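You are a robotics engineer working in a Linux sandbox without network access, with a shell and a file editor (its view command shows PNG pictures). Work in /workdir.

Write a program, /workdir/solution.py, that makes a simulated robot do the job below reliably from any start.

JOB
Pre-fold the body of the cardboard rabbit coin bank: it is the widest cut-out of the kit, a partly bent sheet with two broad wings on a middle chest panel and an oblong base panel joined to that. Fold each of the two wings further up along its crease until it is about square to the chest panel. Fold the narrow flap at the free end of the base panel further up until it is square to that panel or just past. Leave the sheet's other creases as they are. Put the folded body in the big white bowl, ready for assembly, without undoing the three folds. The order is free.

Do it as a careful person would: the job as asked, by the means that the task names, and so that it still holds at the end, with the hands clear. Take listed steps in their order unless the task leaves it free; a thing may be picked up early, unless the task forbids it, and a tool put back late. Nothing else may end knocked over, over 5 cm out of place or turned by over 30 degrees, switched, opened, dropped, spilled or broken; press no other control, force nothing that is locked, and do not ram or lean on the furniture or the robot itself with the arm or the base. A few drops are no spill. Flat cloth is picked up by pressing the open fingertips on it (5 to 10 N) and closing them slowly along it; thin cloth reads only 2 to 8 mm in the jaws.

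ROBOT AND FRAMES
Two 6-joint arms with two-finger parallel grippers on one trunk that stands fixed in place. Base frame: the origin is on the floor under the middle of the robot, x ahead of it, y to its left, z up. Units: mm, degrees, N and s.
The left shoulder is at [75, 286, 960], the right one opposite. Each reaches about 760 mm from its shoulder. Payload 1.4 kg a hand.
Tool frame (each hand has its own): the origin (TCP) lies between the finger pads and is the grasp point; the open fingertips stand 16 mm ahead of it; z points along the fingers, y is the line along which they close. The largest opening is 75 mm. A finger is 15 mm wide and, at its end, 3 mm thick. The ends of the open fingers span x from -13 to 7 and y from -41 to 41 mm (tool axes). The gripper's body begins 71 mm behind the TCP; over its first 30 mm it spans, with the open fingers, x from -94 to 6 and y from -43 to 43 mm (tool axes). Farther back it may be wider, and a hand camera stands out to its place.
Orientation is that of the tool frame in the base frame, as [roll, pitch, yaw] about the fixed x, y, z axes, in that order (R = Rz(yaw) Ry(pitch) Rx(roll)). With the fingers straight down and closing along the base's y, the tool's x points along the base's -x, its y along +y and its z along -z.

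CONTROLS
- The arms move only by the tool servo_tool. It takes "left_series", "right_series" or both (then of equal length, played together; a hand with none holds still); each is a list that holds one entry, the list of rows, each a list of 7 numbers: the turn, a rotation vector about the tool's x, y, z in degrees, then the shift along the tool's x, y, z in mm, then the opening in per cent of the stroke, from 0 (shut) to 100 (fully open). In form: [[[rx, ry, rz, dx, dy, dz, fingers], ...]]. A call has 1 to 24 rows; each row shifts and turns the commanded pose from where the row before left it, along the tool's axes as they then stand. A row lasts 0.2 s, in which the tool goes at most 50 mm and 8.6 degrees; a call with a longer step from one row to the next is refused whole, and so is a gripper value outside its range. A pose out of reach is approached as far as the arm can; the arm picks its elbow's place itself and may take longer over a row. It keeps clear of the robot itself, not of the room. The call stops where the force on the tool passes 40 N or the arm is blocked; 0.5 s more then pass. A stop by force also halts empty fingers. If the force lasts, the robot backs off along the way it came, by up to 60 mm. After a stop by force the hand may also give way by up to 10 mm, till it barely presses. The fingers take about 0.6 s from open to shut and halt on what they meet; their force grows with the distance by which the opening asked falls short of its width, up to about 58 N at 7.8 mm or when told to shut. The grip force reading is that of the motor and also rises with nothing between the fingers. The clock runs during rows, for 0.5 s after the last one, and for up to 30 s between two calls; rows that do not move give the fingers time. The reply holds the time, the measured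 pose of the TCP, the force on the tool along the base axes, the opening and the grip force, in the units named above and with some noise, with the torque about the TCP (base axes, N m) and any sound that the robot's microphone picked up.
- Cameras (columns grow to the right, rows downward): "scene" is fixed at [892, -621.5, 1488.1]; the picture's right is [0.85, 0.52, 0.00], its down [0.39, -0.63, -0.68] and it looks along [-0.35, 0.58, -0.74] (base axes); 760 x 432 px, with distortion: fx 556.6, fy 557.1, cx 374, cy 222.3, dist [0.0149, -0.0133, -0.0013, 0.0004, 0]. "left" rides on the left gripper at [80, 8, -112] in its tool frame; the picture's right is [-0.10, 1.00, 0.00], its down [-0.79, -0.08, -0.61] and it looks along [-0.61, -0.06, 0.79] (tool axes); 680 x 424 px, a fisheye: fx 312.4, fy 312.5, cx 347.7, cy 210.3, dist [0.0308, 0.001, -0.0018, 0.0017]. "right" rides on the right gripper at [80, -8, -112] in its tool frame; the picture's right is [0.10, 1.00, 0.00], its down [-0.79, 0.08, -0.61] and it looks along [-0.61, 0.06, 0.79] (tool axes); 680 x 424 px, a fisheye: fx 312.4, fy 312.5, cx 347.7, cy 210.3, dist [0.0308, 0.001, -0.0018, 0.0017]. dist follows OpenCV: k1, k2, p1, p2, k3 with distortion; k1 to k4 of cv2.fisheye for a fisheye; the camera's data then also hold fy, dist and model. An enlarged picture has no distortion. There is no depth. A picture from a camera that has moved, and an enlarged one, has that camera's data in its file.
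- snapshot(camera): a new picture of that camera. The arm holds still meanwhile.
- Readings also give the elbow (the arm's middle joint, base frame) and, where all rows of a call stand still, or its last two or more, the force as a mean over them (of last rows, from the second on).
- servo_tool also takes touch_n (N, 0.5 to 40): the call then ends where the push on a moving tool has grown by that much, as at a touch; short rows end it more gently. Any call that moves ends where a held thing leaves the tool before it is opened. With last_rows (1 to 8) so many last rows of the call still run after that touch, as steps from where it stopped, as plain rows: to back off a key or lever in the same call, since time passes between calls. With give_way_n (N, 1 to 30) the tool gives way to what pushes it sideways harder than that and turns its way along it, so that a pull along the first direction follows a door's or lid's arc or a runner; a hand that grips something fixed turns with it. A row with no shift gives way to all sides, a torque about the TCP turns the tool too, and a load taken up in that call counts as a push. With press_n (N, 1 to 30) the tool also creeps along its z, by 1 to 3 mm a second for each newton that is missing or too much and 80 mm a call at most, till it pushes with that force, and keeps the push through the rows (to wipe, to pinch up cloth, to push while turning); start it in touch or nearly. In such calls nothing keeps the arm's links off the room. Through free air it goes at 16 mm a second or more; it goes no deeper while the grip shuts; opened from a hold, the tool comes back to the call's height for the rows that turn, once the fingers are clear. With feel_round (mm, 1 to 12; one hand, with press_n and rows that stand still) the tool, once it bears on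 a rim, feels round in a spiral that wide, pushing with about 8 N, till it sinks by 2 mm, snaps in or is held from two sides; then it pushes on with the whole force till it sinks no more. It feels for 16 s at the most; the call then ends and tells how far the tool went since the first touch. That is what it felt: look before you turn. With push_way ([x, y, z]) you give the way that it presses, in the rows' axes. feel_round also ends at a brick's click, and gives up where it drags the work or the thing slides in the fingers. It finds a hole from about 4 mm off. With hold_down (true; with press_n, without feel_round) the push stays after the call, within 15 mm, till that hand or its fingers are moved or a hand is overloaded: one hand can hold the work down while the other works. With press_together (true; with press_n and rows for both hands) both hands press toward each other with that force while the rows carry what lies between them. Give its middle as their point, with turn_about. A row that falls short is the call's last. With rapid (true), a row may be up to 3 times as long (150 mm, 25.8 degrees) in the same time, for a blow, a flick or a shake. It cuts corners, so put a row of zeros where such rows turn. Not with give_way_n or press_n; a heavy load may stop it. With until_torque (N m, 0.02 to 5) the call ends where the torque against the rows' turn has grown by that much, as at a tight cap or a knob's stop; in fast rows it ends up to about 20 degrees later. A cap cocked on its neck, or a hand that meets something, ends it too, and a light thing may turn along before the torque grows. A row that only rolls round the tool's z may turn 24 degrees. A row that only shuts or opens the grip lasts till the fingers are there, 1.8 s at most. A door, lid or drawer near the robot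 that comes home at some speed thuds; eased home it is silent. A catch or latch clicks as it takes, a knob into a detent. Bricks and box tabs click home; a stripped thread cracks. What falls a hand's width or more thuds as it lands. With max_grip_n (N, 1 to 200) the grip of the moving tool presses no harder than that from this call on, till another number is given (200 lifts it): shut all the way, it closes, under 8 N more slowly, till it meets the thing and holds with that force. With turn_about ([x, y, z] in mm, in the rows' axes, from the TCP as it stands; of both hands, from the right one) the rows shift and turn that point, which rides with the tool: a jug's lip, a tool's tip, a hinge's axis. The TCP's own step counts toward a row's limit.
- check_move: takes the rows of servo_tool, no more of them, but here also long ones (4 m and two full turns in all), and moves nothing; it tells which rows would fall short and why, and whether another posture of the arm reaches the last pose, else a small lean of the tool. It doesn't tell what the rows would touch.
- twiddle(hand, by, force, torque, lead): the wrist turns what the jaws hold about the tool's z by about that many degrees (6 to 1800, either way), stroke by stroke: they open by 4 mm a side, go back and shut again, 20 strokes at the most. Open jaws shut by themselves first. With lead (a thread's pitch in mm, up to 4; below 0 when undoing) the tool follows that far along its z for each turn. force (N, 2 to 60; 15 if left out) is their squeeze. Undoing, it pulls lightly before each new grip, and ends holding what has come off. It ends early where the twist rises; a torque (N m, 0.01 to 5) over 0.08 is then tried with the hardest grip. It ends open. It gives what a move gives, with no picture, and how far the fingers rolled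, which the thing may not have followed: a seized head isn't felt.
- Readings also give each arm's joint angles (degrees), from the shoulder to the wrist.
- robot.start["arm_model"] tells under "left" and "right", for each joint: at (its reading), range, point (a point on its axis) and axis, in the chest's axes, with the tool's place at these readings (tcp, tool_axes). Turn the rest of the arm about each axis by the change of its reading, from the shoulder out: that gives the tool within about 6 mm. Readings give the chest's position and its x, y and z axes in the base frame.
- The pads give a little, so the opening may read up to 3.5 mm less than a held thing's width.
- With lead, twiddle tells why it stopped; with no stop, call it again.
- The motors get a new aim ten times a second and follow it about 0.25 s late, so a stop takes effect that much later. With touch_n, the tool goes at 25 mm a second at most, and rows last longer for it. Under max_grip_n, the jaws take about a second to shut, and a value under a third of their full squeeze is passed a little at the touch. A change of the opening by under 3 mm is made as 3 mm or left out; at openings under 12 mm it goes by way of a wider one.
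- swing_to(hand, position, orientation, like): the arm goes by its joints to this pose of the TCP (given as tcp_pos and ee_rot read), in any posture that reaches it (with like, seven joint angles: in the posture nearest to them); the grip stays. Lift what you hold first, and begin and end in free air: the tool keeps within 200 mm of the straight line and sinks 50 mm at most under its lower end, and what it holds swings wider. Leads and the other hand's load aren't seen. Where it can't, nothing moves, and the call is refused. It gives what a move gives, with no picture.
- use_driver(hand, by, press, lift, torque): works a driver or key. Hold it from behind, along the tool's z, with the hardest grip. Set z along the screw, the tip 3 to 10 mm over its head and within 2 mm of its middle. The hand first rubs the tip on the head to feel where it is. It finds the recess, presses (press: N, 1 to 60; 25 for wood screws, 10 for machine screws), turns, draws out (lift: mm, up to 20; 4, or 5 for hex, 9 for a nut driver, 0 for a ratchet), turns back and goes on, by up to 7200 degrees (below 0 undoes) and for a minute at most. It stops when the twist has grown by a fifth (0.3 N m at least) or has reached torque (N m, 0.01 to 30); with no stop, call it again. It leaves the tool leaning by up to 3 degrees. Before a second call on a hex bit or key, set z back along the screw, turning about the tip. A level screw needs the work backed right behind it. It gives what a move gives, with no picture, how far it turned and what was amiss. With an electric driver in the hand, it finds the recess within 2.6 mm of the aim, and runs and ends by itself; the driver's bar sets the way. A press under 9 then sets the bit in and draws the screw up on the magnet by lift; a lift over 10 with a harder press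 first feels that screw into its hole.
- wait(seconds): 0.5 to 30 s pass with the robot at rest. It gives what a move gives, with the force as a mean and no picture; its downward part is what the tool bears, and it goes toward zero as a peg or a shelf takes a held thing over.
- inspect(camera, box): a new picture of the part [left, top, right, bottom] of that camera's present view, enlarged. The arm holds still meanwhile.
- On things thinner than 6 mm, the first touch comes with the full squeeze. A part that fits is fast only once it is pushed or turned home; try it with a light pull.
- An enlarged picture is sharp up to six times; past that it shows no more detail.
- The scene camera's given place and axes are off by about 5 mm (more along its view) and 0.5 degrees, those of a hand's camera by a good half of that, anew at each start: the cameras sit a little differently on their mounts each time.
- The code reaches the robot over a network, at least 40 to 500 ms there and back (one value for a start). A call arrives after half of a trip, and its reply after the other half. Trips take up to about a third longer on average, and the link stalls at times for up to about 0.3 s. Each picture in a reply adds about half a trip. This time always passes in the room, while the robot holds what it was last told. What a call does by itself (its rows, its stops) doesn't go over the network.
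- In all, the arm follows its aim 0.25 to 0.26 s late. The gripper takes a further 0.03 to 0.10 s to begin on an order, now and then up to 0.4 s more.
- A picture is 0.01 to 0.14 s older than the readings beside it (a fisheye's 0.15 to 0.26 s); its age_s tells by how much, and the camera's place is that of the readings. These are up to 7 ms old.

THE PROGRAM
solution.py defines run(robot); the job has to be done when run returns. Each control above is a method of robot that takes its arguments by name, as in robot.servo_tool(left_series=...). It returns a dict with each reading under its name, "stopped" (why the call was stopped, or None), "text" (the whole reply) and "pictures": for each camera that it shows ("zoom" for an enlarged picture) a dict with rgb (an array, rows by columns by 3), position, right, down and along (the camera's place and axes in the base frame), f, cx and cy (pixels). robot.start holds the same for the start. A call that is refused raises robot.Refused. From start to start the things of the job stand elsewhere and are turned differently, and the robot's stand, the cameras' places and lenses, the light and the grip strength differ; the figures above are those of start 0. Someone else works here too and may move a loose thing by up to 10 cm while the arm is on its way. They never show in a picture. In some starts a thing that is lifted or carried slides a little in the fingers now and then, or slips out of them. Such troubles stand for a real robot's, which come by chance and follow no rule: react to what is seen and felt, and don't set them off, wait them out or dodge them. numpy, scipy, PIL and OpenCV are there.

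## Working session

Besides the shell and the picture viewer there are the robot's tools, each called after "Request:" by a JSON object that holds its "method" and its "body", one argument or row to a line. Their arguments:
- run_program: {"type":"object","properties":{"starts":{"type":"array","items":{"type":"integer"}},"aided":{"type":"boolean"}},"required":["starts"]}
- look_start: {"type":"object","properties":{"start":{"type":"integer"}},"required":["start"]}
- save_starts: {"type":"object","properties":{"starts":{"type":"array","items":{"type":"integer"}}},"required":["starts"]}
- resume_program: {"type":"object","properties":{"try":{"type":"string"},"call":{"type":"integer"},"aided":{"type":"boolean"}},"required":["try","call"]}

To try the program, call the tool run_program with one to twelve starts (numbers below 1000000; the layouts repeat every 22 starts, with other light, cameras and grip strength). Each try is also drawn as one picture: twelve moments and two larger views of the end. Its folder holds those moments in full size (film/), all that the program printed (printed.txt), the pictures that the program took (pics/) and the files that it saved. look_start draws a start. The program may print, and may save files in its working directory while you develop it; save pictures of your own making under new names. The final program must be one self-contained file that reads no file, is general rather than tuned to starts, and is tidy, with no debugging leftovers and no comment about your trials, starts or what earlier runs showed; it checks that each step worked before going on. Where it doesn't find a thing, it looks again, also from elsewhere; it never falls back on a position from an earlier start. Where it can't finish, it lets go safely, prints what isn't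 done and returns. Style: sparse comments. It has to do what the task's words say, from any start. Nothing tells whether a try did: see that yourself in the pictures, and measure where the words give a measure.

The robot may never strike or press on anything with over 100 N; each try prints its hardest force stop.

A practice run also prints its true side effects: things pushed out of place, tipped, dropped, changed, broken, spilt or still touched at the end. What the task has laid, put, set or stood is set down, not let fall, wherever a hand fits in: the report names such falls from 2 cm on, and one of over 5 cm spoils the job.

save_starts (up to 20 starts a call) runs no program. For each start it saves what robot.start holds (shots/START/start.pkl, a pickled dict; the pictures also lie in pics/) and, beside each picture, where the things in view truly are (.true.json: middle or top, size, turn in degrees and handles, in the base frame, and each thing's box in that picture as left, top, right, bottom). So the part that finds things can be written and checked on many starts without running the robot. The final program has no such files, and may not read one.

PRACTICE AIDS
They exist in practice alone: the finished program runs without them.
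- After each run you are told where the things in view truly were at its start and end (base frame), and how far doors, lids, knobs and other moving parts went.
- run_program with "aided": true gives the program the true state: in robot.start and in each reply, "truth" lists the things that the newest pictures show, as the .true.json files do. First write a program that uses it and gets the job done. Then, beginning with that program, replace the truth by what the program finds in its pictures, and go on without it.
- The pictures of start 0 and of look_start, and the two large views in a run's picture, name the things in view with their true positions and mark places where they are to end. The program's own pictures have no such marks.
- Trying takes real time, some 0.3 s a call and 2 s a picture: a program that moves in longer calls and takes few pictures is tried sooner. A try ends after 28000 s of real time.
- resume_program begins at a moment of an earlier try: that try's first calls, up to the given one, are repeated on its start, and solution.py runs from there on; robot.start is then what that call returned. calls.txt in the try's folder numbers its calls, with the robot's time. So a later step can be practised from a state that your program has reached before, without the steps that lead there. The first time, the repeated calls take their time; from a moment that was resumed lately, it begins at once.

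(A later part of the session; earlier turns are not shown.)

```bash
cd /workdir; cat dev/p2_model.py dev/p3_see.py
```

```text
# ---------------------------------------------------------------- the sheet

# Sheet frame: origin in the middle of the crease between chest and base, x to the neck, z up.
CHEST, BASE, FLAP, LEFT, RIGHT = range(5)
NAMES = {FLAP: 'end flap', LEFT: 'left wing', RIGHT: 'right wing'}
THICKNESS = 1.7
BASE_LENGTH = 49.5
WING_ROOT, WING_SLANT = 33.1, 17.5
HALF_CHEST = [(0, 33.1), (54.3, 16.3), (56.1, 9.3), (57, 0)]
HALF_BASE = [(0, 32.9), (-17.2, 33.4), (-17.9, 39), (-20.3, 42.2), (-23.6, 43), (-26.4, 41.5),
             (-28.5, 38.4), (-29.4, 33.8), (-49.5, 34.1)]
HALF_FLAP = [(0, 34), (-0.9, 33.7), (-11.7, 13.8)]
WING = [(1.9, 0), (-6.7, 11.1), (-2.7, 44.4), (9.1, 53.3), (20.3, 61.4), (29.4, 59.6), (37.4, 47.8),
        (51.1, 49.4), (61.4, 41.5), (67.2, 23.7), (62.9, 13.4), (71, 8.1), (67.3, 0.4), (58.9, 2.9),
        (57, 0)]


def mirrored(half):
    return half + [(x, -y) for x, y in half[::-1] if y]


def flat(outline):
    return np.c_[np.array(outline, float), np.zeros(len(outline))]


OUTLINES = [flat(o) for o in (mirrored(HALF_CHEST), mirrored(HALF_BASE), mirrored(HALF_FLAP),
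                              WING, [(x, -y) for x, y in WING])]
CREASE_AXIS = {BASE: Y, FLAP: Y, LEFT: X, RIGHT: -X}
SHEET_MIDDLE = np.array([5.0, 0, 12])
CARRIES = {BASE: (BASE, FLAP), FLAP: (FLAP,), LEFT: (LEFT,), RIGHT: (RIGHT,)}


def edge_samples(step):
    panel, point, tangent = [], [], []
    for i, outline in enumerate(OUTLINES):
        for a, b in zip(outline, np.roll(outline, -1, 0)):
            n = max(1, round(np.linalg.norm(b - a) / step))
            panel += [i] * n
            point += [a + (b - a) * (k + 0.5) / n for k in range(n)]
            tangent += [unit(b - a)] * n
    return np.array(panel), np.array(point), np.array(tangent)


EDGE_PANEL, EDGE_POINT, EDGE_TANGENT = edge_samples(2.0)


class Sheet:
    """Pose of the chest panel, and each panel's crease angle with its uncertainty."""

    def __init__(self, pose, angles=(0, 8, 45, 45, 45), doubt=(1, 3, 10, 10, 10)):
        self.pose, self.angles, self.doubt = pose, np.array(angles, float), np.array(doubt, float)

    def at(self, pose):
        return Sheet(pose, self.angles, self.doubt)

    def bent(self, panel, angle, doubt=None):
        other = self.at(self.pose)
        other.angles[panel] = angle
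        other.doubt[panel] = doubt or other.doubt[panel]
        return other

    def panels(self):
        turn = {i: frame(rot(axis, self.angles[i])) for i, axis in CREASE_AXIS.items()}
        return self.pose @ np.array([
            np.eye(4), turn[BASE], turn[BASE] @ shift(-BASE_LENGTH * X) @ turn[FLAP],
            frame(rot(Z, -WING_SLANT), WING_ROOT * Y) @ turn[LEFT],
            frame(rot(Z, WING_SLANT), -WING_ROOT * Y) @ turn[RIGHT]])

    def edges(self):
        T = self.panels()[EDGE_PANEL]
        return (apply(T, EDGE_POINT[:, None])[:, 0],
                np.einsum('nij,nj->ni', T[:, :3, :3], EDGE_TANGENT), T[:, :3, 2])

    def faces(self):
        lift = Z * THICKNESS / 2
        return [(apply(T, o + lift), apply(T, o - lift)) for T, o in zip(self.panels(), OUTLINES)]

    def points(self):
        return self.edges()[0][::3]

    def middle(self):
        return self.pose[:3, :3] @ SHEET_MIDDLE + self.pose[:3, 3]

    def shade(self, view):
        return view.card

    def draw(self, to_pixels, shape):
        mask = np.zeros(shape, np.uint8)
        for top, bottom in self.faces():
            top, bottom = subpixels(to_pixels(top)), subpixels(to_pixels(bottom))
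            sides = np.stack([top, np.roll(top, 1, 0), np.roll(bottom, 1, 0), bottom], 1)
            for polygon in (top, bottom, *sides):
                cv2.fillPoly(mask, [polygon], 1, shift=4)
        return mask

    def contour(self, view):
        """Edge points on the silhouette, their outward normals in the picture, and their panels."""
        points, tangents, normals = self.edges()
        mask = self.draw(view.project, view.shape)
        uv = view.project(points)
        way = view.project(points + tangents) - uv
        long_enough = np.linalg.norm(way, axis=1) > 0.25 * view.scale(self.middle())
        out = unit(way)[:, ::-1] * (1, -1)
        lift = normals * THICKNESS / 2
        found = []
        for n in (out, -out):
            outer = points + lift * np.sign(((view.project(points + lift) - uv) * n).sum(1))[:, None]
            probes = view.project(outer)[:, None] + n[:, None] * np.array([1.8, 3])[:, None]
            keep = long_enough & (sample(mask, probes, cv2.INTER_NEAREST, 1).max(1) == 0)
            found.append((outer[keep], n[keep], EDGE_PANEL[keep]))
        return [np.concatenate(part) for part in zip(*found)]

    def bending(self, points, panel):
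        """How the points move for one degree at each crease."""
        panels = self.panels()
        moves = np.zeros((len(points), 3, 5))
        for i, axis in CREASE_AXIS.items():
            on = np.isin(panel, CARRIES[i])
            moves[on, :, i] = np.cross(panels[i, :3, :3] @ axis, points[on] - panels[i, :3, 3])
        return np.radians(moves)


# ---------------------------------------------------------------- the bowl

BOWL_RADIUS, BOWL_HEIGHT = 74.8, 68.0
BOWL_OUTSIDE = np.array([(33, 1), (50, 16), (61, 30), (69, 45), (74, 57), (BOWL_RADIUS, 66.5)])
BOWL_INSIDE = np.array([(0, 8), (30, 8), (46, 18), (57, 31), (65, 46), (71, BOWL_HEIGHT)])


class Bowl:
    def __init__(self, pose):
        self.pose, self.angles, self.doubt = pose, np.zeros(0), np.zeros(0)

    def at(self, pose):
        return Bowl(pose)

    def upright(self, foot=None):
        x, y, z = self.middle()
        return Bowl(shift((x, y, foot or z - BOWL_HEIGHT)))

    def points(self):
        ring = rot(Z, np.arange(0, 360, 1.5)) @ X
        return apply(self.pose, np.vstack([ring * r + Z * z for r, z in BOWL_OUTSIDE]))

    def middle(self):
        return self.pose[:3, 2] * BOWL_HEIGHT + self.pose[:3, 3]

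    def shade(self, view):
        return view.white

    def draw(self, to_pixels, shape):
        hull = cv2.convexHull(subpixels(to_pixels(self.points())))
        return cv2.fillPoly(np.zeros(shape, np.uint8), [hull], 1, shift=4)

    def contour(self, view):
        points = self.points()
        uv = view.project(points)
        hull = cv2.convexHull(uv.astype(np.float32), returnPoints=False)[:, 0]
        way = uv[np.roll(hull, -1)] - uv[np.roll(hull, 1)]
        return points[hull], unit(way)[:, ::-1] * (1, -1), np.zeros(len(hull))

    def bending(self, points, panel):
        return np.zeros((len(points), 3, 0))

    def polar(self, points):
        p = points - self.pose[:3, 3]
        return np.linalg.norm(p[..., :2], axis=-1), p[..., 2]

    def clearance(self, points):
        """Rough distance of points from the bowl's wall."""
        r, z = self.polar(points)
        wall = np.interp(z, BOWL_OUTSIDE[:, 1], BOWL_OUTSIDE[:, 0]) - 2
        return np.hypot(0.8 * (r - wall), np.maximum(z - BOWL_HEIGHT, 0)) - 2

    def headroom(self, points):
        """How far points could sink before they meet the bowl."""
        r, z = self.polar(points)
        return (z - np.interp(r, *BOWL_INSIDE.T)).min(-1)


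# ---------------------------------------------------------------- seeing

def sample(image, uv, method=cv2.INTER_LINEAR, outside=0):
    return cv2.remap(image, uv.astype(np.float32), None, method, borderValue=outside)


def subpixels(uv):
    return np.round(np.clip(uv, -3000, 3000) * 16).astype(np.int32)


def chroma(rgb):
    logs = np.log(rgb + 4)
    return logs[..., [0, 2]] - logs[..., 1:2]


def table_tint(picture):
    """Chroma of the green table top in this camera's colours."""
    rgb = cv2.blur(picture['rgb'].astype(np.float32), (7, 7))[::4, ::4].reshape(-1, 3)
    tints = chroma(rgb[rgb[:, 1] > 55])
    green = tints @ (-3, -1)
    tint = np.median(tints[green > np.percentile(green, 75)], 0)
    for _ in range(5):
        tint = np.median(tints[np.linalg.norm(tints - tint, axis=1) < 0.04], 0)
    return tint


def camera_pose(picture):
    axes = np.array([picture[key] for key in ('right', 'down', 'along')]).T
    return frame(Rotation.from_matrix(axes).as_matrix(), picture['position'])


class Camera:
    def __init__(self, picture, pose):
        self.origin, self.axes = pose[:3, 3], pose[:3, :3]
        self.focal = np.array([picture['f'], picture.get('fy', picture['f'])], float)
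        self.centre = np.array([picture['cx'], picture['cy']], float)
        self.lens, self.dist = picture.get('model'), picture.get('dist')
        self.shape = picture['rgb'].shape[:2]

    def project(self, points):
        p = (points - self.origin) @ self.axes
        if self.lens == 'fisheye':
            r = np.maximum(np.linalg.norm(p[..., :2], axis=-1, keepdims=True), 1e-9)
            t = np.arctan2(r, p[..., 2:])
            xy = p[..., :2] / r * t * np.polyval([*self.dist[::-1], 1], np.minimum(t, 1.5) ** 2)
        else:
            xy = p[..., :2] / np.maximum(p[..., 2:], 1e-3)
            if self.lens:
                r2 = np.minimum((xy ** 2).sum(-1, keepdims=True), 1)
                xy = xy * (1 + self.dist[0] * r2 + self.dist[1] * r2 ** 2)
        return self.centre + self.focal * xy

    def scale(self, point):
        return self.focal[0] / np.linalg.norm(point - self.origin)

    def box(self, thing, margin):
        uv, size = self.project(thing.points()), np.array(self.shape[::-1])
        margin *= self.scale(thing.middle())
        low = np.clip(uv.min(0) - margin, 0, size - 60)
        return [int(v) for v in (*low, *np.clip(uv.max(0) + margin, low + 60, size))]


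class View(Camera):
    """A picture, sorted by colour into card, white ware, table and what the robot hides."""

    def __init__(self, picture, pose, tint, blockers=()):
        super().__init__(picture, pose)
        self.rgb = picture['rgb'].astype(np.float32)
        fine, soft = cv2.GaussianBlur(self.rgb, (0, 0), 0.7), cv2.GaussianBlur(self.rgb, (0, 0), 2)
        red, blue = np.moveaxis(chroma(fine) - tint, 2, 0)
        glare = ramp(fine[..., 0], 225, 245) * ramp(fine[..., 1] - fine[..., 2], 28, 42)
        self.card = np.maximum(ramp(red - blue, 0.09, 0.25), glare).astype(np.float32)
        blocked = np.zeros(self.shape, np.uint8)
        for points in blockers:
            hull = cv2.convexHull(subpixels(self.project(points)))
            cv2.fillPoly(blocked, [hull], 1, shift=4)
            cv2.polylines(blocked, [hull], True, 1, int(self.focal[0] / 60), shift=4)
        off, light = chroma(soft) - tint, soft[..., 1]
        green = (np.abs(off).max(2) < 0.07) & (off[..., 0] < 0.035) & (blocked == 0) & (light > 25)
        level = np.median(light[green]) if green.mean() > 0.02 else 110
        self.table = (green & (light < 1.5 * level)).astype(np.float32)
        neutral = ramp(off.sum(2), 0.04, 0.08)
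        bright = ramp(fine[..., 2] * np.exp(-tint[1]) / level + 0.45 * neutral, 1.35, 1.6)
        self.white = (bright * (1 - self.card)).astype(np.float32)
        grey = (neutral > 0.9) & (light < level) & (self.card < 0.5)
        self.hidden = (grey | (light < 8) | (blocked > 0)).astype(np.float32)
        self.unclear = np.maximum(self.hidden, light < 0.33 * level)

    def hide(self, thing):
        mask = cv2.dilate(thing.draw(self.project, self.shape), np.ones((7, 7)))
        self.hidden, self.unclear = np.maximum(self.hidden, mask), np.maximum(self.unclear, mask)

    def find_edges(self, image, uv, normals, reach):
        """Offsets along the normals to where `image` drops from 1 to 0; NaN where it doesn't."""
        step = max(0.5, reach / 30)
        side = int(np.ceil(max(2.0, reach / 6) / step))
        count = int(reach / step) + side
        offsets = np.arange(-count, count + 1) * step
        lines = uv[:, None] + normals[:, None] * offsets[:, None]
        values, hidden = sample(image, lines), sample(self.hidden, lines, outside=1)
        total = np.cumsum(np.pad(values, ((0, 0), (1, 0))), 1)
        blind = np.cumsum(np.pad(hidden, ((0, 0), (1, 0))), 1)
        at = np.arange(side, 2 * count - side + 2)
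        drop = (2 * total[:, at] - total[:, at - side] - total[:, at + side]) / side
        drop[blind[:, at + side] - blind[:, at] > 0.6 * side] = 0
        best = np.argmax(drop - 0.3 * np.abs(at - count) * step / reach, 1)
        rows, at = np.arange(len(uv)), at[best]
        edge = (at - side - count - 0.5 + total[rows, at + side] - total[rows, at - side]) * step
        seen = sample(self.unclear, lines[:, count - side:count + 2 * side], outside=1).mean(1) < 0.35
        return np.where(drop[rows, best] > 0.45, edge, np.nan), seen


def fit(view, thing, slack, reaches):
    """Fit a thing's silhouette to the picture.

    `slack` is the doubt in its pose: mm along the table, mm in height, degrees of tilt and of turn.
    Returns the fitted thing, the share of its visible outline that matches, and that length in mm.
    """
    start, pivot = thing, thing.middle()
    stiffness = 1 / np.r_[np.array(slack)[[0, 0, 1, 2, 2, 3]], thing.doubt, 0.15] ** 2
    x = np.zeros(len(stiffness))
    for reach in reaches:
        for _ in range(3):
            points, normals, panel = thing.contour(view)
            if len(points) < 20:
                return start, 0, 0
            uv, scale = view.project(points), view.scale(thing.middle())
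            gaps, seen = view.find_edges(thing.shade(view), uv, normals, max(3, reach * scale))
            found = np.isfinite(gaps)
            gaps = np.nan_to_num(gaps) / scale - x[-1]
            pull = np.stack([((view.project(points + e) - uv) * normals).sum(1) for e in np.eye(3)], 1) / scale
            J = np.c_[pull, np.radians(np.cross(points - pivot - x[:3], pull)),
                      np.einsum('ni,nij->nj', pull, thing.bending(points, panel)), np.ones(len(pull))]
            noise = max(0.3, 0.5 / scale, reach / 5)
            dx = np.zeros(len(x))
            for width in (3, 1.5, 1, 1):
                weight = found / (1 + ((gaps - J @ dx) / (width * noise)) ** 2) ** 2 / (2 * noise) ** 2
                H = J.T @ (weight[:, None] * J) + np.diag(stiffness)
                dx = np.linalg.solve(H, J.T @ (weight * gaps) - stiffness * x)
            x += dx
            thing = start.at(shift(x[:3]) @ about(pivot, x[3:6], 1) @ start.pose)
            thing.angles += x[6:-1]
    thing.doubt = np.sqrt(np.diag(inv(H)))[6:-1]
    matched = found & (np.abs(gaps - J @ dx) < 2.5 * noise)
    return thing, matched.sum() / max(1, (seen | matched).sum()), 2.0 * matched.sum()


MAP_STEP, MAP_CORNER, MAP_SHAPE = 2.5, np.array([60.0, -750.0]), (600, 400)


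def table_map(view, image, height, outside=0):
    """The picture as seen from above on a level plane; columns run along x, rows along y."""
    rows, columns = np.indices(MAP_SHAPE)
    xy = np.stack([columns, rows], -1) * MAP_STEP + MAP_CORNER
    uv = view.project(np.dstack([xy, np.full(MAP_SHAPE, height)]))
    return sample(image, uv, outside=outside)


def disc(radius):
    n = 2 * int(radius / MAP_STEP) + 1
    return cv2.getStructuringElement(cv2.MORPH_ELLIPSE, (n, n)).astype(np.float32)


def search(view, shapes, radius):
    """Where the silhouette of one of these shapes stands out in the picture, best first."""
    height = shapes[0].middle()[2]
    hidden = table_map(view, view.hidden, height, 1)
    shade = table_map(view, shapes[0].shade(view), height) * (1 - hidden)
    bare = table_map(view, view.table, height)

    def mean(image, size):
        return cv2.filter2D(image, -1, disc(size) / disc(size).sum())

    promise = mean(shade, 0.8 * radius) * mean(bare + 0.3 * hidden, 2 * radius)
    half, play, found = int(2.4 * radius / MAP_STEP), int(0.6 * radius / MAP_STEP), []
    shade, hidden = np.pad(shade, half + play), np.pad(hidden, half + play, constant_values=1)
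    for _ in range(6):
        _, top, _, (column, row) = cv2.minMaxLoc(promise)
        if top < 0.06:
            break
        cv2.circle(promise, (column, row), int(radius / MAP_STEP), 0, -1)
        spot = np.r_[np.array([column, row]) * MAP_STEP + MAP_CORNER, height]
        window = np.s_[row:row + 2 * (half + play) + 1, column:column + 2 * (half + play) + 1]

        def to_map(points, spot=spot):
            rays = points - view.origin
            hits = view.origin + rays * (height - view.origin[2]) / np.minimum(rays[:, 2:], -1)
            return (hits - spot)[:, :2] / MAP_STEP + half

        for shape in shapes:
            shape = shape.at(shift((spot - shape.middle()) * (1, 1, 0)) @ shape.pose)
            inner = shape.draw(to_map, (2 * half + 1,) * 2).astype(np.float32)
            outer = cv2.dilate(inner, disc(15).astype(np.uint8))
            both, around, unseen = (cv2.matchTemplate(image[window], mask, cv2.TM_CCORR) for image, mask
                                    in ((shade, inner), (shade, outer - inner), (hidden, inner)))
            overlap = both / (inner.sum() - 0.7 * unseen + 1.5 * around + 1)
            _, score, _, offset = cv2.minMaxLoc(overlap)
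            found.append((score, shape.at(shift(np.r_[np.subtract(offset, play) * MAP_STEP, 0]) @ shape.pose)))
    return [shape for score, shape in sorted(found, key=lambda f: -f[0]) if score > 0.4]
```

```bash
cd /workdir; cat dev/p4_arm.py dev/p5_plan.py
```

```text
# ---------------------------------------------------------------- the arms

FRICTION = np.array([0.2, 0.55, 0.35, 0.35, 0.35, 0.35])  # degrees by which each joint trails
RESTING = TABLE + THICKNESS / 2
SAFE_HEIGHT = TABLE + 100
Sighting = namedtuple('Sighting', 'joints in_tool epoch anchor')


class Trouble(Exception):
    pass


def between(a, b, shares):
    shares = np.asarray(shares, float)
    R = a[:3, :3] @ rot(rotvec(a[:3, :3].T @ b[:3, :3]), shares)
    return frame(R, a[:3, 3] + shares[..., None] * (b - a)[:3, 3])


def apart(a, b):
    return np.linalg.norm((a - b)[:3, 3]), np.linalg.norm(rotvec(a[:3, :3].T @ b[:3, :3]))


def true_mount(picture, mount, opening):
    """The hand camera's pose in the tool frame, corrected by where it sees the fingertips."""
    camera = Camera(picture, mount)
    logs = cv2.GaussianBlur(np.log(picture['rgb'].astype(np.float32) + 20), (0, 0), 0.8)
    down, right = np.gradient(logs, axis=(0, 1))
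    points, tangents = fingertip_outline(opening)
    offset = np.zeros(3)
    for span, count in ((8, 17), (1.25, 11)):
        offsets = offset + list(itertools.product(np.linspace(-span, span, count), repeat=3))
        uv = camera.project(points + offsets[:, None])
        way = unit(camera.project(points + tangents + offsets[:, None]) - uv)
        contrast = sample(right, uv) * way[..., 1:] - sample(down, uv) * way[..., :1]
        offset = offsets[np.sqrt(np.linalg.norm(contrast, axis=2)).mean(1).argmax()]
    return shift(-offset) @ mount


class Arm:
    """An arm with its camera. Poses are true ones: joint readings plus the estimated `bias`."""

    def __init__(self, robot, hand):
        self.robot, self.hand, self.kin = robot, hand, Kinematics(robot.start, hand)
        self.bias, self.lag, self.sightings = np.zeros(6), np.zeros(6), []
        self.read(robot.start)
        self.aim, self.opening = self.pose, self.width
        self.picture = robot.start['pictures'][hand]
        self.tint = table_tint(self.picture)
        self.given_mount = inv(self.pose) @ camera_pose(self.picture)
        self.mount = true_mount(self.picture, self.given_mount, self.width)

    @property
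    def pose(self):
        return self.kin.forward(self.joints + self.bias)

    def read(self, reply):
        R = Rotation.from_euler('xyz', reply[self.hand + '_ee_rot'], degrees=True).as_matrix()
        self.joints = self.kin.inverse(frame(R, reply[self.hand + '_tcp_pos']))[0]
        self.width = reply[self.hand + '_grip_width']

    def margin(self, poses):
        return self.kin.inverse(poses, self.bias)[1]

    def view(self, thing=None, border=20):
        """The camera's whole picture, or an enlarged one of a thing."""
        if thing is None:
            picture = self.robot.snapshot(camera=self.hand)['pictures'][self.hand]
        else:
            box = Camera(self.picture, self.pose @ self.mount).box(thing, border)
            picture = self.robot.inspect(camera=self.hand, box=box)['pictures']['zoom']
        self.joints = self.kin.inverse(camera_pose(picture) @ inv(self.given_mount))[0]
        return View(picture, self.pose @ self.mount, self.tint, apply(self.pose, gripper_parts(self.width)))

    def calibrate(self, sheet, epoch, anchor):
        """Fit the bias so that the sheet lies flat on the table, and in one place during an epoch."""
        in_tool = inv(self.pose) @ sheet.pose
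        self.sightings.append(Sighting(self.joints, in_tool, epoch, anchor))
        joints, seen, epochs, anchors = zip(*self.sightings)

        def drift(a, b, mm, degrees):
            return [*(a - b)[:2, 3] / mm, angle_about(Z, a[:3, 0], b[:3, 0] * (1, 1, 0)) / degrees]

        def misfit(bias):
            poses = self.kin.forward(np.array(joints) + bias) @ np.array(seen)
            errors = [(poses[:, 2, 3] - RESTING) / 1.2, np.degrees(poses[:, :2, 2]).ravel() / 0.8]
            for i, pose in enumerate(poses):
                if i and epochs[i] == epochs[i - 1]:
                    errors.append(drift(pose, poses[i - 1], 1.5, 0.8))
                elif anchors[i] is not None:
                    errors.append(drift(pose, anchors[i], 10, 1.5))
            errors = np.concatenate(errors)
            return np.r_[errors / (1 + (errors / 2) ** 2) ** 0.25, bias / 2.5]

        self.bias = least_squares(misfit, self.bias).x
        return sheet.at(self.pose @ in_tool)

    def send(self, aims, speed=40, pause=0):
        rows, fingers = [], float(np.clip(self.opening / 0.75, 0, 100))
        for aim in aims:
            way, turn = apart(self.aim, aim)
            count = int(max(way / speed, turn / min(8, speed / 3))) + 1
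            for pose in between(self.aim, aim, np.arange(1, count + 1) / count):
                step = inv(self.aim) @ pose
                rows.append([*rotvec(step[:3, :3]).tolist(), *step[:3, 3].tolist(), fingers])
                self.aim = pose
        rows += [[0, 0, 0, 0, 0, 0, fingers]] * pause
        for i in range(0, len(rows), 24):
            reply = self.robot.servo_tool(**{self.hand + '_series': [rows[i:i + 24]]})
            self.read(reply)
            if reply['stopped'] or 'out of reach' in reply['text']:
                self.aim = self.kin.forward(self.joints)
                raise Trouble(f"the {self.hand} arm stopped: {reply['stopped'] or 'out of reach'}")

    def follow(self, poses, speed=40, pause=0):
        aims, last = [], self.joints
        for q in self.kin.within_range(self.kin.inverse(np.array(poses), self.bias)[0]):
            self.lag = np.where(np.abs(q - last) > 0.15, FRICTION * np.sign(q - last), self.lag)
            aims.append(self.kin.forward(q + self.lag))
            last = q
        self.send(aims, speed, pause)
        return last

    def settle(self, poses, tolerance=1.0, speed=15):
        """Follow a path and make up for the joints' friction at its end."""
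        goal = self.follow(poses, speed, pause=1)
        for _ in range(4):
            way, turn = apart(self.pose, poses[-1])
            if way < tolerance and turn < tolerance:
                break
            miss = goal - self.joints
            lag = np.where(miss * self.lag > 0, self.lag + miss, 0.7 * FRICTION * np.sign(miss))
            self.lag = np.clip(np.where(np.abs(miss) > 0.08, lag, self.lag), -1.5, 1.5)
            self.send([self.kin.forward(goal + self.lag)], pause=1)

    def grip(self, opening):
        self.opening = opening
        self.send([], pause=5)

    def travel(self, goal, floor=lambda points: SAFE_HEIGHT, cargo=np.zeros((0, 3))):
        """Go to a pose, with the hand and its cargo above `floor` on the way."""
        start = self.pose
        ends = self.kin.inverse(np.array([start, goal]), self.bias)[0]
        count = int(max(np.abs(ends[1] - ends[0]).max() / 5, apart(start, goal)[0] / 15)) + 2
        points = np.vstack([hand_points(self.opening), cargo])
        for path in (between(start, goal, np.linspace(0, 1, count)),
                     self.kin.forward(np.linspace(*ends, count) + self.bias)):
            swept = apply(path, points)
            lift = np.maximum(floor(swept) - swept[..., 2], 0).max(1)
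            path[:, 2, 3] += maximum_filter1d(lift, 3)
            joints, margins = self.kin.inverse(path, self.bias)
            if margins.min() > 3 and np.abs(np.diff(joints, axis=0)).max() < 12:
                break
        self.follow([*path, goal], pause=2)

    def park(self, turn=-30):
        joints = np.r_[turn, self.kin.at[1:]]
        if np.abs(joints - self.joints).max() > 5:
            self.travel(self.kin.forward(joints + self.bias))


# ---------------------------------------------------------------- planning

TARGET = {FLAP: 95.5, LEFT: 86.5, RIGHT: 86.5}
FOLDED = {FLAP: 92.5, LEFT: 84.0, RIGHT: 84.0}
OPENING = 20.0
LEAST_PINCH = {FLAP: 62, LEFT: 0, RIGHT: 0}  # a steeper hand keeps the outer finger off the table
CREASE_RISE = {FLAP: -2.0, LEFT: 1.5, RIGHT: 1.5}
BACKED, VIEWING = shift((0, 0, -55)), shift((20, 0, -90))
GOOD, PASSABLE = 7, 2.5  # ratings, in degrees to spare at the tightest joint
Grip = namedtuple('Grip', 'panel tool lean')
Move = namedtuple('Move', 'arm grip keys cost')


def grips(panel, leans):
    """Tool poses in a panel's frame that pinch its faces, leaning along its crease."""
    axis = CREASE_AXIS[panel]
    leaf = frame(np.column_stack([axis, np.cross(Z, axis), Z]))
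    for flip, lean in itertools.product((1, -1), leans):
        R = np.column_stack([flip * X, flip * Z, -Y]) @ rot(Y, lean)
        tip = (0, 4.3 + 0.05 * abs(lean), 0) if panel == FLAP else (30 * axis[0], 19 + 0.004 * lean ** 2, 0)
        yield Grip(panel, leaf @ frame(R, tip) @ shift(-16 * Z), lean)


def tool_pose(sheet, grip, angle=None):
    if angle is None:
        angle = max(sheet.angles[grip.panel], LEAST_PINCH[grip.panel])
    return sheet.bent(grip.panel, angle).panels()[grip.panel] @ grip.tool


def has_room(sheet, grip, poses, opening=OPENING):
    """Whether the hand stays off the table and off the panels that it doesn't hold."""
    points = sheet.edges()[0]
    crease = sheet.panels()[grip.panel]
    reach = np.linalg.norm(np.cross(apply(inv(crease), points), CREASE_AXIS[grip.panel]), axis=1)
    others = points[(EDGE_PANEL != grip.panel) & (reach > 15)]
    heights = apply(poses, hand_points(opening))[..., 2] - TABLE
    return (min(hand_clearance(apply(inv(pose), others), opening) for pose in poses) > 3
            and heights.min() > 2 and heights[:, 32:].min() > 10)


def fold_moves(arms, sheet, panel):
    moves, peak = [], TARGET[panel] + 22
    for grip in grips(panel, (0, 8, -8, 15, -15) if panel == FLAP else (0, 15, -15, 30, -30)):
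        pinch, end = tool_pose(sheet, grip), tool_pose(sheet, grip, peak)
        keys = np.array([pinch @ BACKED, pinch, tool_pose(sheet, grip, TARGET[panel]), end @ BACKED, end])
        if has_room(sheet, grip, keys[:4]) and has_room(sheet, grip, keys[4:], 0):
            cost = abs(grip.lean) * (0.25 if panel == FLAP else 0.1)
            moves += [Move(arm, grip, inv(sheet.pose) @ keys, cost) for arm in arms]
    return moves


def carry_moves(arms, sheet):
    moves = []
    for panel in (LEFT, RIGHT):
        for grip in grips(panel, (0, 15, -15, 30, -30, -40, -48, -55)):
            pinch = tool_pose(sheet, grip)
            keys = np.array([pinch @ BACKED, pinch])
            if has_room(sheet, grip, keys):
                moves += [Move(arm, grip, inv(sheet.pose) @ keys, 0.05 * abs(grip.lean)) for arm in arms]
    return moves


def rate(move, places, bowl):
    """How safely the move can be made on a sheet at each of these places."""
    poses = places[..., None, :, :] @ move.keys
    room = bowl.clearance(apply(poses, hand_points(OPENING)[::2])).min(-1)
    return np.minimum(np.minimum(move.arm.margin(poses), (room - 8) / 2).min(-1), 18) - move.cost


def best_move(moves, place, bowl):
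    return max(((rate(move, place, bowl), move) for move in moves), key=lambda m: m[0], default=(-99, None))


def best_relocation(sheet, bowl, free, carries, tasks):
    """A carry move and a free place on the table where the tasks, above all the first, go well."""
    rows, columns = np.nonzero(free[::10, ::10])
    spots = np.c_[np.c_[columns, rows] * 10 * MAP_STEP + MAP_CORNER, np.full(len(rows), sheet.middle()[2])]
    ways = np.linalg.norm(spots - sheet.middle(), axis=1)
    spots = spots[(ways < 260) & (bowl.polar(spots)[0] > BOWL_RADIUS + 95)]
    spots = np.vstack([spots, sheet.middle()])
    turns = np.arange(-180, 180, 15)
    places = (shift(spots - sheet.middle())[:, None] @ about(sheet.middle(), Z, turns) @ sheet.pose).reshape(-1, 4, 4)
    effort = (np.linalg.norm(spots - sheet.middle(), axis=1)[:, None] / 60 + np.abs(turns) / 45).ravel()
    here = np.array([rate(move, sheet.pose, bowl) for move in carries])
    chosen = [i for i in np.argsort(-here)[:16] if here[i] > PASSABLE]
    if not chosen:
        raise Trouble('the body lies out of reach')
    ease = np.array([np.minimum(here[i], rate(carries[i], places, bowl)) for i in chosen])
    usable = np.flatnonzero(ease.max(0) > PASSABLE)
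    first, *later = (np.max([rate(move, places[usable], bowl) for move in task], 0) for task in tasks)
    score = 2 * np.minimum(np.minimum(first, ease.max(0)[usable] + 3), 13) - effort[usable]
    score += sum(np.clip(ratings, 0, 11) for ratings in later)
    best = usable[score.argmax()]
    return carries[chosen[ease[:, best].argmax()]], places[best]


def into_bowl(sheet, bowl, R, gap=12):
    """Poses of the sheet, turned as given, just above where it would rest in the bowl."""
    shape = apply(frame(R), sheet.at(np.eye(4)).points())
    nudges = np.array(list(itertools.product(range(-12, 13, 2), (-3, 0, 3), [0]))) @ np.swapaxes(R, -1, -2) * (1, 1, 0)
    centred = bowl.middle() - (R @ SHEET_MIDDLE)[..., None, :] + nudges
    room = bowl.headroom(centred[..., None, :] + shape[..., None, ::2, :])
    best = room.argmax(-1)[..., None]
    place = np.take_along_axis(centred, best[..., None], -2)[..., 0, :]
    return frame(R, place - Z * (room.max(-1)[..., None] - gap))


def best_release(arm, sheet, tool, bowl):
    """Rating and pose for the tool to let the sheet go in the bowl; `tool` is in the sheet's frame."""
    tips = np.array([0, 10, -10, 20, -20])
    R = rot((sheet.pose @ tool)[:3, 1], tips) @ sheet.pose[:3, :3]
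    places = into_bowl(sheet, bowl, R)
    poses = about(bowl.middle(), Z, np.arange(0, 360, 10))[:, None] @ places @ tool
    keys = np.array([poses, shift(55 * Z) @ poses])
    room = bowl.clearance(apply(poses, hand_points(OPENING))).min(-1)
    ratings = np.minimum(np.minimum(arm.margin(keys).min(0), room), 14) - 0.25 * np.abs(tips)
    best = np.unravel_index(ratings.argmax(), ratings.shape)
    return ratings[best], poses[best]


def delivery_moves(arms, sheet, bowl):
    moves = carry_moves(arms, sheet)
    ratings = np.array([best_release(move.arm, sheet, move.keys[1], bowl)[0] for move in moves])
    best = ratings.max(initial=0)
    return [move._replace(cost=0.5 * move.cost + 0.7 * (best - rating))
            for move, rating in zip(moves, ratings) if rating >= max(min(GOOD, best - 1.5), 0)]
```

```bash
cd /workdir; cat dev/p6_job.py; cat dev/trace.py dev/dbg.py dev/tr.sh dev/env.py
```

```text
# ---------------------------------------------------------------- the job

# Slack of a fit: mm along the table, mm in height, degrees of tilt, degrees of turn.
ON_TABLE, ROUGHLY, IN_HAND = (15, 0.5, 0.7, 10), (15, 15, 5, 10), (5, 5, 8, 8)
HOLDING = 0.3  # least opening that the fingers read with card between them


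def best_fit(view, guesses, slack, least, reaches=(10, 5, 2.5)):
    fits = [fit(view, guess, slack, reaches) for guess in guesses]
    fits = [(share, thing) for thing, share, length in fits if share >= least and length >= 100]
    return max(fits, key=lambda f: f[0], default=(0, None))[1]


def find_sheet(view, sheet, slack):
    shapes = [sheet.at(frame(rot(Z, turn), RESTING * Z)) for turn in range(0, 360, 15)]
    return best_fit(view, search(view, shapes, 60)[:4], slack, 0.62)


def find_bowl(view, slack):
    return best_fit(view, search(view, [Bowl(shift(TABLE * Z))], BOWL_RADIUS)[:3], slack, 0.5)


class Job:
    def __init__(self, robot):
        self.robot = robot
        self.arms = [Arm(robot, hand) for hand in ('left', 'right')]
        self.picture = robot.start['pictures']['scene']
        self.tint = table_tint(self.picture)
        self.sheet, self.bowl, self.bare = Sheet(np.eye(4)), None, np.zeros(MAP_SHAPE, np.float32)
        self.lost, self.just_moved, self.delivered = True, False, False
        self.epoch, self.anchor = 0, None
        self.active, self.held = None, None
        self.overbend = {FLAP: 0.0, LEFT: 4.0, RIGHT: 4.0}
        self.folded = set()

    # ---- looking

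    def scene(self, thing=None, border=20):
        if thing is None:
            picture = self.robot.snapshot(camera='scene')['pictures']['scene']
        else:
            box = Camera(self.picture, camera_pose(self.picture)).box(thing, border)
            picture = self.robot.inspect(camera='scene', box=box)['pictures']['zoom']
        hands = [part for arm in self.arms for part in apply(arm.pose, gripper_parts(arm.width))]
        return View(picture, camera_pose(picture), self.tint, hands)

    def survey(self):
        view = self.scene()
        sheet, bowl = find_sheet(view, self.sheet, ON_TABLE), find_bowl(view, ON_TABLE)
        if sheet is None or bowl is None:
            raise Trouble('not found')
        self.bare = np.maximum(self.bare, table_map(view, np.maximum(view.table, cv2.dilate(
            sheet.draw(view.project, view.shape), np.ones((9, 9)))), TABLE))
        self.sheet = best_fit(self.scene(sheet), [self.sheet.at(sheet.pose)], ON_TABLE, 0.7) or sheet
        self.bowl = best_fit(self.scene(bowl), [bowl], ON_TABLE, 0.5) or bowl
        self.bowl = self.bowl.upright(TABLE)
        self.disturbed(self.sheet.pose)
        self.lost = False

    def disturbed(self, anchor=None):
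        self.epoch, self.anchor = self.epoch + 1, anchor

    def free_table(self):
        bare = cv2.morphologyEx((self.bare > 0.5).astype(np.uint8), cv2.MORPH_CLOSE, np.ones((2, 2)))
        return cv2.filter2D(1.0 - bare, -1, disc(90)) < 12

    def look(self, arm):
        """Measure the sheet on the table with a hand's camera; returns how far it was from its known place."""
        known, found = self.sheet, None
        known.doubt = np.maximum(known.doubt, 1.0)
        if arm.sightings:
            found = best_fit(arm.view(known), [known], ROUGHLY, 0.75)
        if found is None:
            rough = find_sheet(arm.view(), known, ROUGHLY)
            found = rough and best_fit(arm.view(rough), [known.at(rough.pose)], ROUGHLY, 0.7)
        if found is None:
            self.lost = True
            raise Trouble('the body is not where it was')
        if apart(found.pose, known.pose)[0] > (20 if arm.sightings else 45):
            self.disturbed()
        self.sheet = arm.calibrate(found, self.epoch, self.anchor)
        return apart(self.sheet.pose, known.pose)[0]

    def check_hold(self, arm):
        """Make sure that the sheet is still in the fingers, and measure how it sits there."""
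        sheet = self.sheet.at(arm.pose @ self.held)
        if arm.width < HOLDING:
            raise Trouble('the body has slipped out')
        sheet = best_fit(arm.view(sheet), [sheet], IN_HAND, 0.6) or sheet
        self.sheet, self.held = self.sheet.at(sheet.pose), inv(arm.pose) @ sheet.pose

    # ---- handling

    def approach(self, move, angle=None):
        """Bring the hand over the sheet and look."""
        arm = move.arm
        for other in self.arms:
            if other is not arm:
                other.park()
        self.active, arm.opening = arm, OPENING
        arm.travel(tool_pose(self.sheet, move.grip, angle) @ VIEWING)
        self.look(arm)
        if rate(move, self.sheet.pose, self.bowl) < PASSABLE - 2:
            raise Trouble('the body lies elsewhere than planned')

    def pinch(self, move):
        arm, grip = move.arm, move.grip
        for _ in range(3):
            arm.settle(between(arm.pose, tool_pose(self.sheet, grip) @ BACKED, np.linspace(0.2, 1, 5)), 2.5, 25)
            if self.look(arm) < 12:
                break
        else:
            raise Trouble('the body keeps moving')
        pose = tool_pose(self.sheet, grip)
        arm.settle(between(pose @ BACKED, pose, np.linspace(0.1, 1, 7)))
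        for _ in range(2):
            if self.look(arm) > 8:
                raise Trouble('the body has shifted')
            pose = tool_pose(self.sheet, grip)
            miss = apart(arm.pose, pose)[0]
            if miss > 1.2:
                arm.settle([pose])
            if miss < 3:
                break
        self.disturbed()
        arm.grip(0)
        if arm.width < HOLDING:
            raise Trouble(f'the fingers have missed the {NAMES[grip.panel]}')

    def withdraw(self, arm):
        arm.grip(OPENING)
        self.held = None
        arm.follow(between(arm.pose, arm.pose @ BACKED, np.linspace(0.2, 1, 5)), 15)

    def fold(self, move):
        """Pinch a panel and roll it about its crease, a little farther each time, till it stays up."""
        arm, grip, panel = move.arm, move.grip, move.grip.panel
        self.approach(move, TARGET[panel] + 22)
        for _ in range(4):
            if self.sheet.angles[panel] >= FOLDED[panel]:
                self.folded.add(panel)
                return
            self.pinch(move)
            sheet, peak = self.sheet, TARGET[panel] + self.overbend[panel]

            def roll(a, b):
                angles = np.linspace(a, b, int(abs(b - a) / 4) + 2)[1:]
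                return [shift(CREASE_RISE[panel] * Z) @ tool_pose(sheet, grip, angle) for angle in angles]

            start, rest = max(sheet.angles[panel], LEAST_PINCH[panel]), peak - max(self.overbend[panel], 6)
            self.sheet = sheet.bent(panel, rest, 10)
            arm.settle(roll(start, peak - 5), 2)
            arm.settle(roll(peak - 5, peak))
            arm.follow(roll(peak, rest), 15)
            self.withdraw(arm)
            lookout = tool_pose(sheet, grip, TARGET[panel] + 22) @ VIEWING
            arm.follow(between(arm.pose, lookout, np.linspace(0.25, 1, 4)), pause=2)
            self.look(arm)
            short = TARGET[panel] - self.sheet.angles[panel]
            if short < 28:
                self.overbend[panel] = min(self.overbend[panel] + min(0.9 * short, 15), 35)

    def floor(self, points):
        near = self.bowl.polar(points)[0] < BOWL_RADIUS + 35
        return TABLE + 15 + BOWL_HEIGHT * near

    def pick_up(self, move):
        arm = move.arm
        self.approach(move)
        self.pinch(move)
        self.held = inv(arm.pose) @ self.sheet.pose
        arm.follow([shift(z * Z) @ arm.pose for z in (5, 10, 16)], 15, pause=2)
        self.check_hold(arm)

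    def carry(self, arm, goal):
        arm.travel(goal, self.floor, self.sheet.at(self.held).points())
        self.check_hold(arm)

    def relocate(self, tasks):
        move, place = best_relocation(self.sheet, self.bowl, self.free_table(),
                                      carry_moves(self.arms, self.sheet), tasks)
        arm = move.arm
        self.pick_up(move)
        place = frame(rot(Z, angle_about(Z, X, place[:3, 0] * (1, 1, 0))), np.r_[place[:2, 3], RESTING])
        self.carry(arm, shift(16 * Z) @ place @ inv(self.held))
        arm.settle([shift(z * Z) @ place @ inv(self.held) for z in (11, 6, 2)])
        self.sheet = self.sheet.at(place)
        self.withdraw(arm)
        self.look(arm)

    def watch_bowl(self):
        """Follow the bowl with the scene camera, in case it has been moved."""
        bowl = best_fit(self.scene(self.bowl), [self.bowl], ON_TABLE, 0.6) or find_bowl(self.scene(), ON_TABLE)
        if bowl:
            self.bowl = bowl.upright(TABLE)

    def sight_bowl(self, arm):
        """Measure the bowl under the held sheet; returns how far it was from its known place."""
        view, known = arm.view(self.bowl), self.bowl
        view.hide(self.sheet)
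        guesses = [known.at(shift((x, y, 0)) @ known.pose) for x in (0, -18, 18) for y in (0, -18, 18)]
        bowl = best_fit(view, guesses, (15, 4, 1.5, 1), 0.55)
        if bowl is None:
            return None
        self.bowl = bowl.upright()
        return self.bowl.middle() - known.middle()

    def deliver(self, move):
        arm = move.arm
        self.pick_up(move)
        for _ in range(3):
            self.watch_bowl()
            rating, goal = best_release(arm, self.sheet, inv(self.held), self.bowl)
            if rating < 0:
                raise Trouble('the bowl is out of reach with this grip')
            place = goal @ self.held
            self.carry(arm, shift(45 * Z) @ goal)
            offset = self.sight_bowl(arm)
            if offset is not None:
                break
        else:
            raise Trouble('the bowl is not in sight')
        place = shift(offset) @ place
        arm.settle([shift(z * Z) @ place @ inv(self.held) for z in (45, 35, 25)])
        self.check_hold(arm)
        offset = self.sight_bowl(arm)
        if offset is not None:
            place = shift(offset) @ place
        arm.settle([shift(z * Z) @ place @ inv(self.held) for z in (25, 16, 8, 0)], speed=10)
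        self.sheet = self.sheet.at(arm.pose @ self.held)
        arm.grip(OPENING + 6)
        self.held = None
        arm.follow([shift(z * Z) @ arm.pose for z in (10, 20, 35, 55)], 15)
        arm.park()
        best_fit(self.scene(self.bowl), [self.sheet], (15, 10, 10, 10), 0.5)
        self.delivered = True

    def let_go(self):
        arm = self.active
        if arm is None:
            return
        if self.held is not None:
            self.lost = True
            if arm.width >= HOLDING:
                points = self.sheet.at(arm.pose @ self.held).points()
                drop = points[:, 2].min() - TABLE - 3
                if self.bowl.polar(points)[0].min() < BOWL_RADIUS + 10:
                    drop = min(drop, self.bowl.headroom(points) - 10)
                arm.follow([shift(-max(drop, 0) * Z) @ arm.pose], 15)
        self.withdraw(arm)
        if self.lost:
            arm.park()

    def next_step(self):
        if self.lost:
            self.survey()
        unfolded = [panel for panel in TARGET if panel not in self.folded]
        tasks, sheet = [], self.sheet
        for panel in unfolded:
            tasks.append(fold_moves(self.arms, sheet, panel))
            sheet = sheet.bent(panel, TARGET[panel])
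        tasks.append(delivery_moves(self.arms, sheet, self.bowl))
        rating, move = best_move(tasks[0], self.sheet.pose, self.bowl)
        self.just_moved = rating < (PASSABLE if self.just_moved else GOOD)
        if self.just_moved:
            self.relocate([task for task in tasks if task])
        elif unfolded:
            self.fold(move)
        else:
            self.deliver(move)


def run(robot):
    job, troubles = Job(robot), 0
    for _ in range(20):
        try:
            job.next_step()
        except (Trouble, robot.Refused) as trouble:
            print(trouble)
            troubles += 1
            job.let_go()
        if job.delivered or troubles > 2:
            break


import time, traceback
_run=run; SPY=[None]; FITS=[]
def _t():
    for n,k,r in SPY[0].log[::-1]:
        if 'truth' in r and truth(r).get('chest panel'): return r
    return {}
def _clock():
    for n,k,r in SPY[0].log[::-1]:
        if 't' in r: return r['t']
def _wrap(cls,name,after=None,before=None):
    f=getattr(cls,name)
    def g(s,*a,**k):
        if before: before(s,*a)
        out=f(s,*a,**k)
        if after: after(s,out,*a)
        return out
    setattr(cls,name,g)
def _d(m): return '%s %s lean %d flip %d'%(m.arm.hand,NAMES[m.grip.panel],m.grip.lean,np.sign(m.grip.tool[2,1]))
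def _p(T): return '%s %s'%(T[:3,3]-Z*TABLE,rotvec(T[:3,:3]))
def _truth():
    r=_t();S=true_sheet(r)
    return '' if S is None else '| true %s %s'%(_p(S.pose),true_angles(r))
def _tb():
    for n,k,r in SPY[0].log[::-1]:
        if 'sponge bowl' in truth(r):
            c=np.array(truth(r)['sponge bowl']['centre'])+Z*34;S=true_sheet(_t())
            return '| true %s rel %s'%(c,S and c-S.pose[:3,3])
    return ''
_fit=fit
def fit(view,thing,slack,reaches):
    out=_fit(view,thing,slack,reaches);FITS.append('%.2f/%d'%out[1:]);FITLOG.append((len(SPY[0].log)-1,frame(view.axes,view.origin),type(thing).__name__,thing.pose,thing.angles,thing.doubt,out[0].pose,out[0].angles,out[1],out[2],getattr(view,'blockers',None)))
    return out
FITLOG=[]
_vi=View.__init__
def _vinit(s,picture,pose,tint,blockers=()): _vi(s,picture,pose,tint,blockers); s.blockers=(tint,np.array(blockers))
View.__init__=_vinit
def _fits():
    s=' '.join(FITS);FITS.clear();return s
def _n(): return '#%d'%(len(SPY[0].log)-1)
_wrap(Job,'look',lambda s,o,arm:print(_n(),' look',_fits(),'d%.1f'%o,_p(s.sheet.pose),s.sheet.angles[1:],'+-',s.sheet.doubt[2:],'b',arm.bias,_truth()))
_wrap(Job,'survey',lambda s,o:print(_n(),'survey',_fits(),_p(s.sheet.pose),s.sheet.angles[1:],s.bowl.middle(),_truth()))
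_wrap(Job,'check_hold',lambda s,o,arm:print(_n(),' hold',_fits(),'w',arm.width,_p(s.sheet.pose),_truth()))
_wrap(Job,'watch_bowl',lambda s,o:print(_n(),' watch',_fits(),s.bowl.middle(),_tb()))
_wrap(Job,'sight_bowl',lambda s,o,arm:print(_n(),' sight',_fits(),o,s.bowl.middle(),'rel',s.bowl.middle()-s.sheet.pose[:3,3],_tb()))
_wrap(Job,'pinch',lambda s,o,m:print(_n(),' pinched w',m.arm.width,'miss',(inv(tool_pose(s.sheet,m.grip))@m.arm.pose)[:3,3],_truth()))
for _name in('fold','pick_up','deliver'):
    _wrap(Job,_name,before=lambda s,m,_name=_name:print(_n(),_name.upper(),'t',_clock(),_d(m),'rating %.1f'%rate(m,s.sheet.pose,s.bowl),np.array(list(s.overbend.values()))))
_wrap(Arm,'settle',lambda s,o,p,*a:VERBOSE and print(_n(),'   settled %.1f %.1f'%apart(s.pose,p[-1]),SPY[0].last.get(s.hand+'_contact_force'),_truth()))
_wrap(Arm,'grip',before=lambda s,o:o>OPENING and print(_n(),' release',_truth()))
VERBOSE=False
def run(robot):
    SPY[0]=Spy(robot);t0=time.process_time()
    import sys;out=sys.stdout;sys.stdout=open('trace.txt','w')
    try: _run(SPY[0])
    except Exception: traceback.print_exc(file=__import__('sys').stdout)
    print('END',_n(),'t',_clock(),'cpu %.0f'%(time.process_time()-t0),_fits(),_truth())
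    sys.stdout.close();sys.stdout=out
    print(*[l for l in open('trace.txt') if not l.startswith('#')],sep='')
    SPY[0].log.append(('fits',{},{'fits':FITLOG}));SPY[0].save()


import pickle
np.set_printoptions(precision=1, suppress=True, linewidth=200)
class Spy:
    def __init__(s, robot): s.r=robot; s.start=robot.start; s.Refused=robot.Refused; s.log=[('start',{},robot.start)]; s.last=robot.start
    def __getattr__(s, name):
        def call(**k):
            r=getattr(s.r,name)(**k); s.log.append((name,k,r)); s.last=r; return r
        return call
    def save(s): pickle.dump(s.log,open('log.pkl','wb'))
def truth(r): return {t['name']:t for t in r.get('truth',[])}
SHORT={'base end flap':'F','left side panel':'L','right side panel':'R','chest panel':'C'}
def true_angles(r):
    t=truth(r); main=' '.join('%s%.1f'%(v,t[k]['now']) for k,v in SHORT.items() if k in t)
    base={'left floor flap':3,'right floor flap':2,'right rear flap':2,'right base tab':5}
    rest=' '.join('[%s %.1f]'%(k,v['now']) for k,v in t.items() if 'now' in v and k not in SHORT and k.split()[1] in('floor','rear','top','base','neck','slit') and abs(v['now']-base.get(k,0))>2)
    return main+' '+rest
def true_sheet(r):
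    t=truth(r)
    if 'chest panel' not in t: return None
    c=t['chest panel'];y=-unit(np.array(c['axis']));x=np.array(c['handles'][0])-c['pivot'];x=unit(x-y*(x@y))
    return Sheet(frame(np.column_stack([x,y,np.cross(x,y)]),c['pivot']),[0]+[t[k]['now'] if k in t else np.nan for k in('chest panel','base end flap','left side panel','right side panel')])
def overlay(view,thing,z=1):
    im=np.ascontiguousarray(view.rgb[...,::-1].astype(np.uint8))
    im[view.hidden>.5]=im[view.hidden>.5]*.6+(90,0,0)
    im=cv2.resize(im,None,fx=z,fy=z)
    P,n,_=thing.contour(view);uv=view.project(P)
    if len(P):
        g,s=view.find_edges(thing.shade(view),uv,n,5)
        for p,a in zip(uv,g): cv2.circle(im,tuple((np.clip((p+.5)*z-.5,-999,9999)*16).astype(int)),20,(0,255,0) if abs(a)<1.5 else (0,0,255),-1,cv2.LINE_AA,4)
    return im
#!/bin/bash
# tr.sh run [pattern]: short trace
f=/workdir/runs/$1/trace.txt; echo "== $1"
sed -E 's/ \+- \[[^]]*\]//; s/ b \[[^]]*\]//; s/ \[(left|right) (floor|rear) flap [-0-9.]*\]//g; s/  +/ /g; s/\[ /[/g' $f | grep -E "${2:-.}" | cut -c1-${3:-200}
import pickle,glob,sys,time,json
for f in sorted(glob.glob('/workdir/dev/p[0-9]_*.py'))+['/workdir/dev/dbg.py']: exec(compile(open(f).read(),f,'exec'))
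def load(d): return pickle.load(open(f'/workdir/runs/{d}/log.pkl','rb'))
def zooms(d):
    L=load(d);tint={c:table_tint(p) for c,p in L[0][2]['pictures'].items()}
    for i,(n,k,r) in enumerate(L):
        if n=='inspect': yield i,k['camera'],View(r['pictures']['zoom'],tint[k['camera']]),r
def tile(ims,cols=4,w=390,out='/workdir/pics/a.png'):
    res=[]
    for im in ims:
        s=w/max(im.shape[:2]);im=cv2.resize(im,None,fx=s,fy=s,interpolation=cv2.INTER_AREA);c=np.zeros((w,w,3),np.uint8);c[:min(w,im.shape[0]),:min(w,im.shape[1])]=im[:w,:w];res.append(c)
    while len(res)%cols: res.append(res[0]*0)
    cv2.imwrite(out,np.vstack([np.hstack(res[i:i+cols]) for i in range(0,len(res),cols)]))
def replay(d):
    """yield (call, view, start thing, fitted thing, share, length) for each logged fit"""
    L=load(d);views={}
    for i,cam,kind,p0,a0,d0,p1,a1,share,length,(tint,bl) in L[-1][2]['fits']:
        j=i
        while not L[j][2].get('pictures'): j-=1
        if j not in views: views={j:View(list(L[j][2]['pictures'].values())[0],cam,tint,bl)}
        mk=(lambda p,a:Sheet(p,a,d0)) if kind=='Sheet' else (lambda p,a:Bowl(p))
        yield j,views[j],mk(p0,a0),mk(p1,a1),share,length
def show(d,calls,cols=4,w=390):
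    ims=[];seen=set()
    for j,v,a,b,s,l in replay(d):
        if j in calls and (j,type(b)) not in seen:
            seen.add((j,type(b)));im=overlay(v,b);cv2.putText(im,'#%d %.2f'%(j,s),(5,25),0,.9,(0,255,255),2);ims.append(im)
    tile(ims,cols,w)
def run_dir(n): return sorted(glob.glob('/workdir/runs/%03d_*'%n))
```

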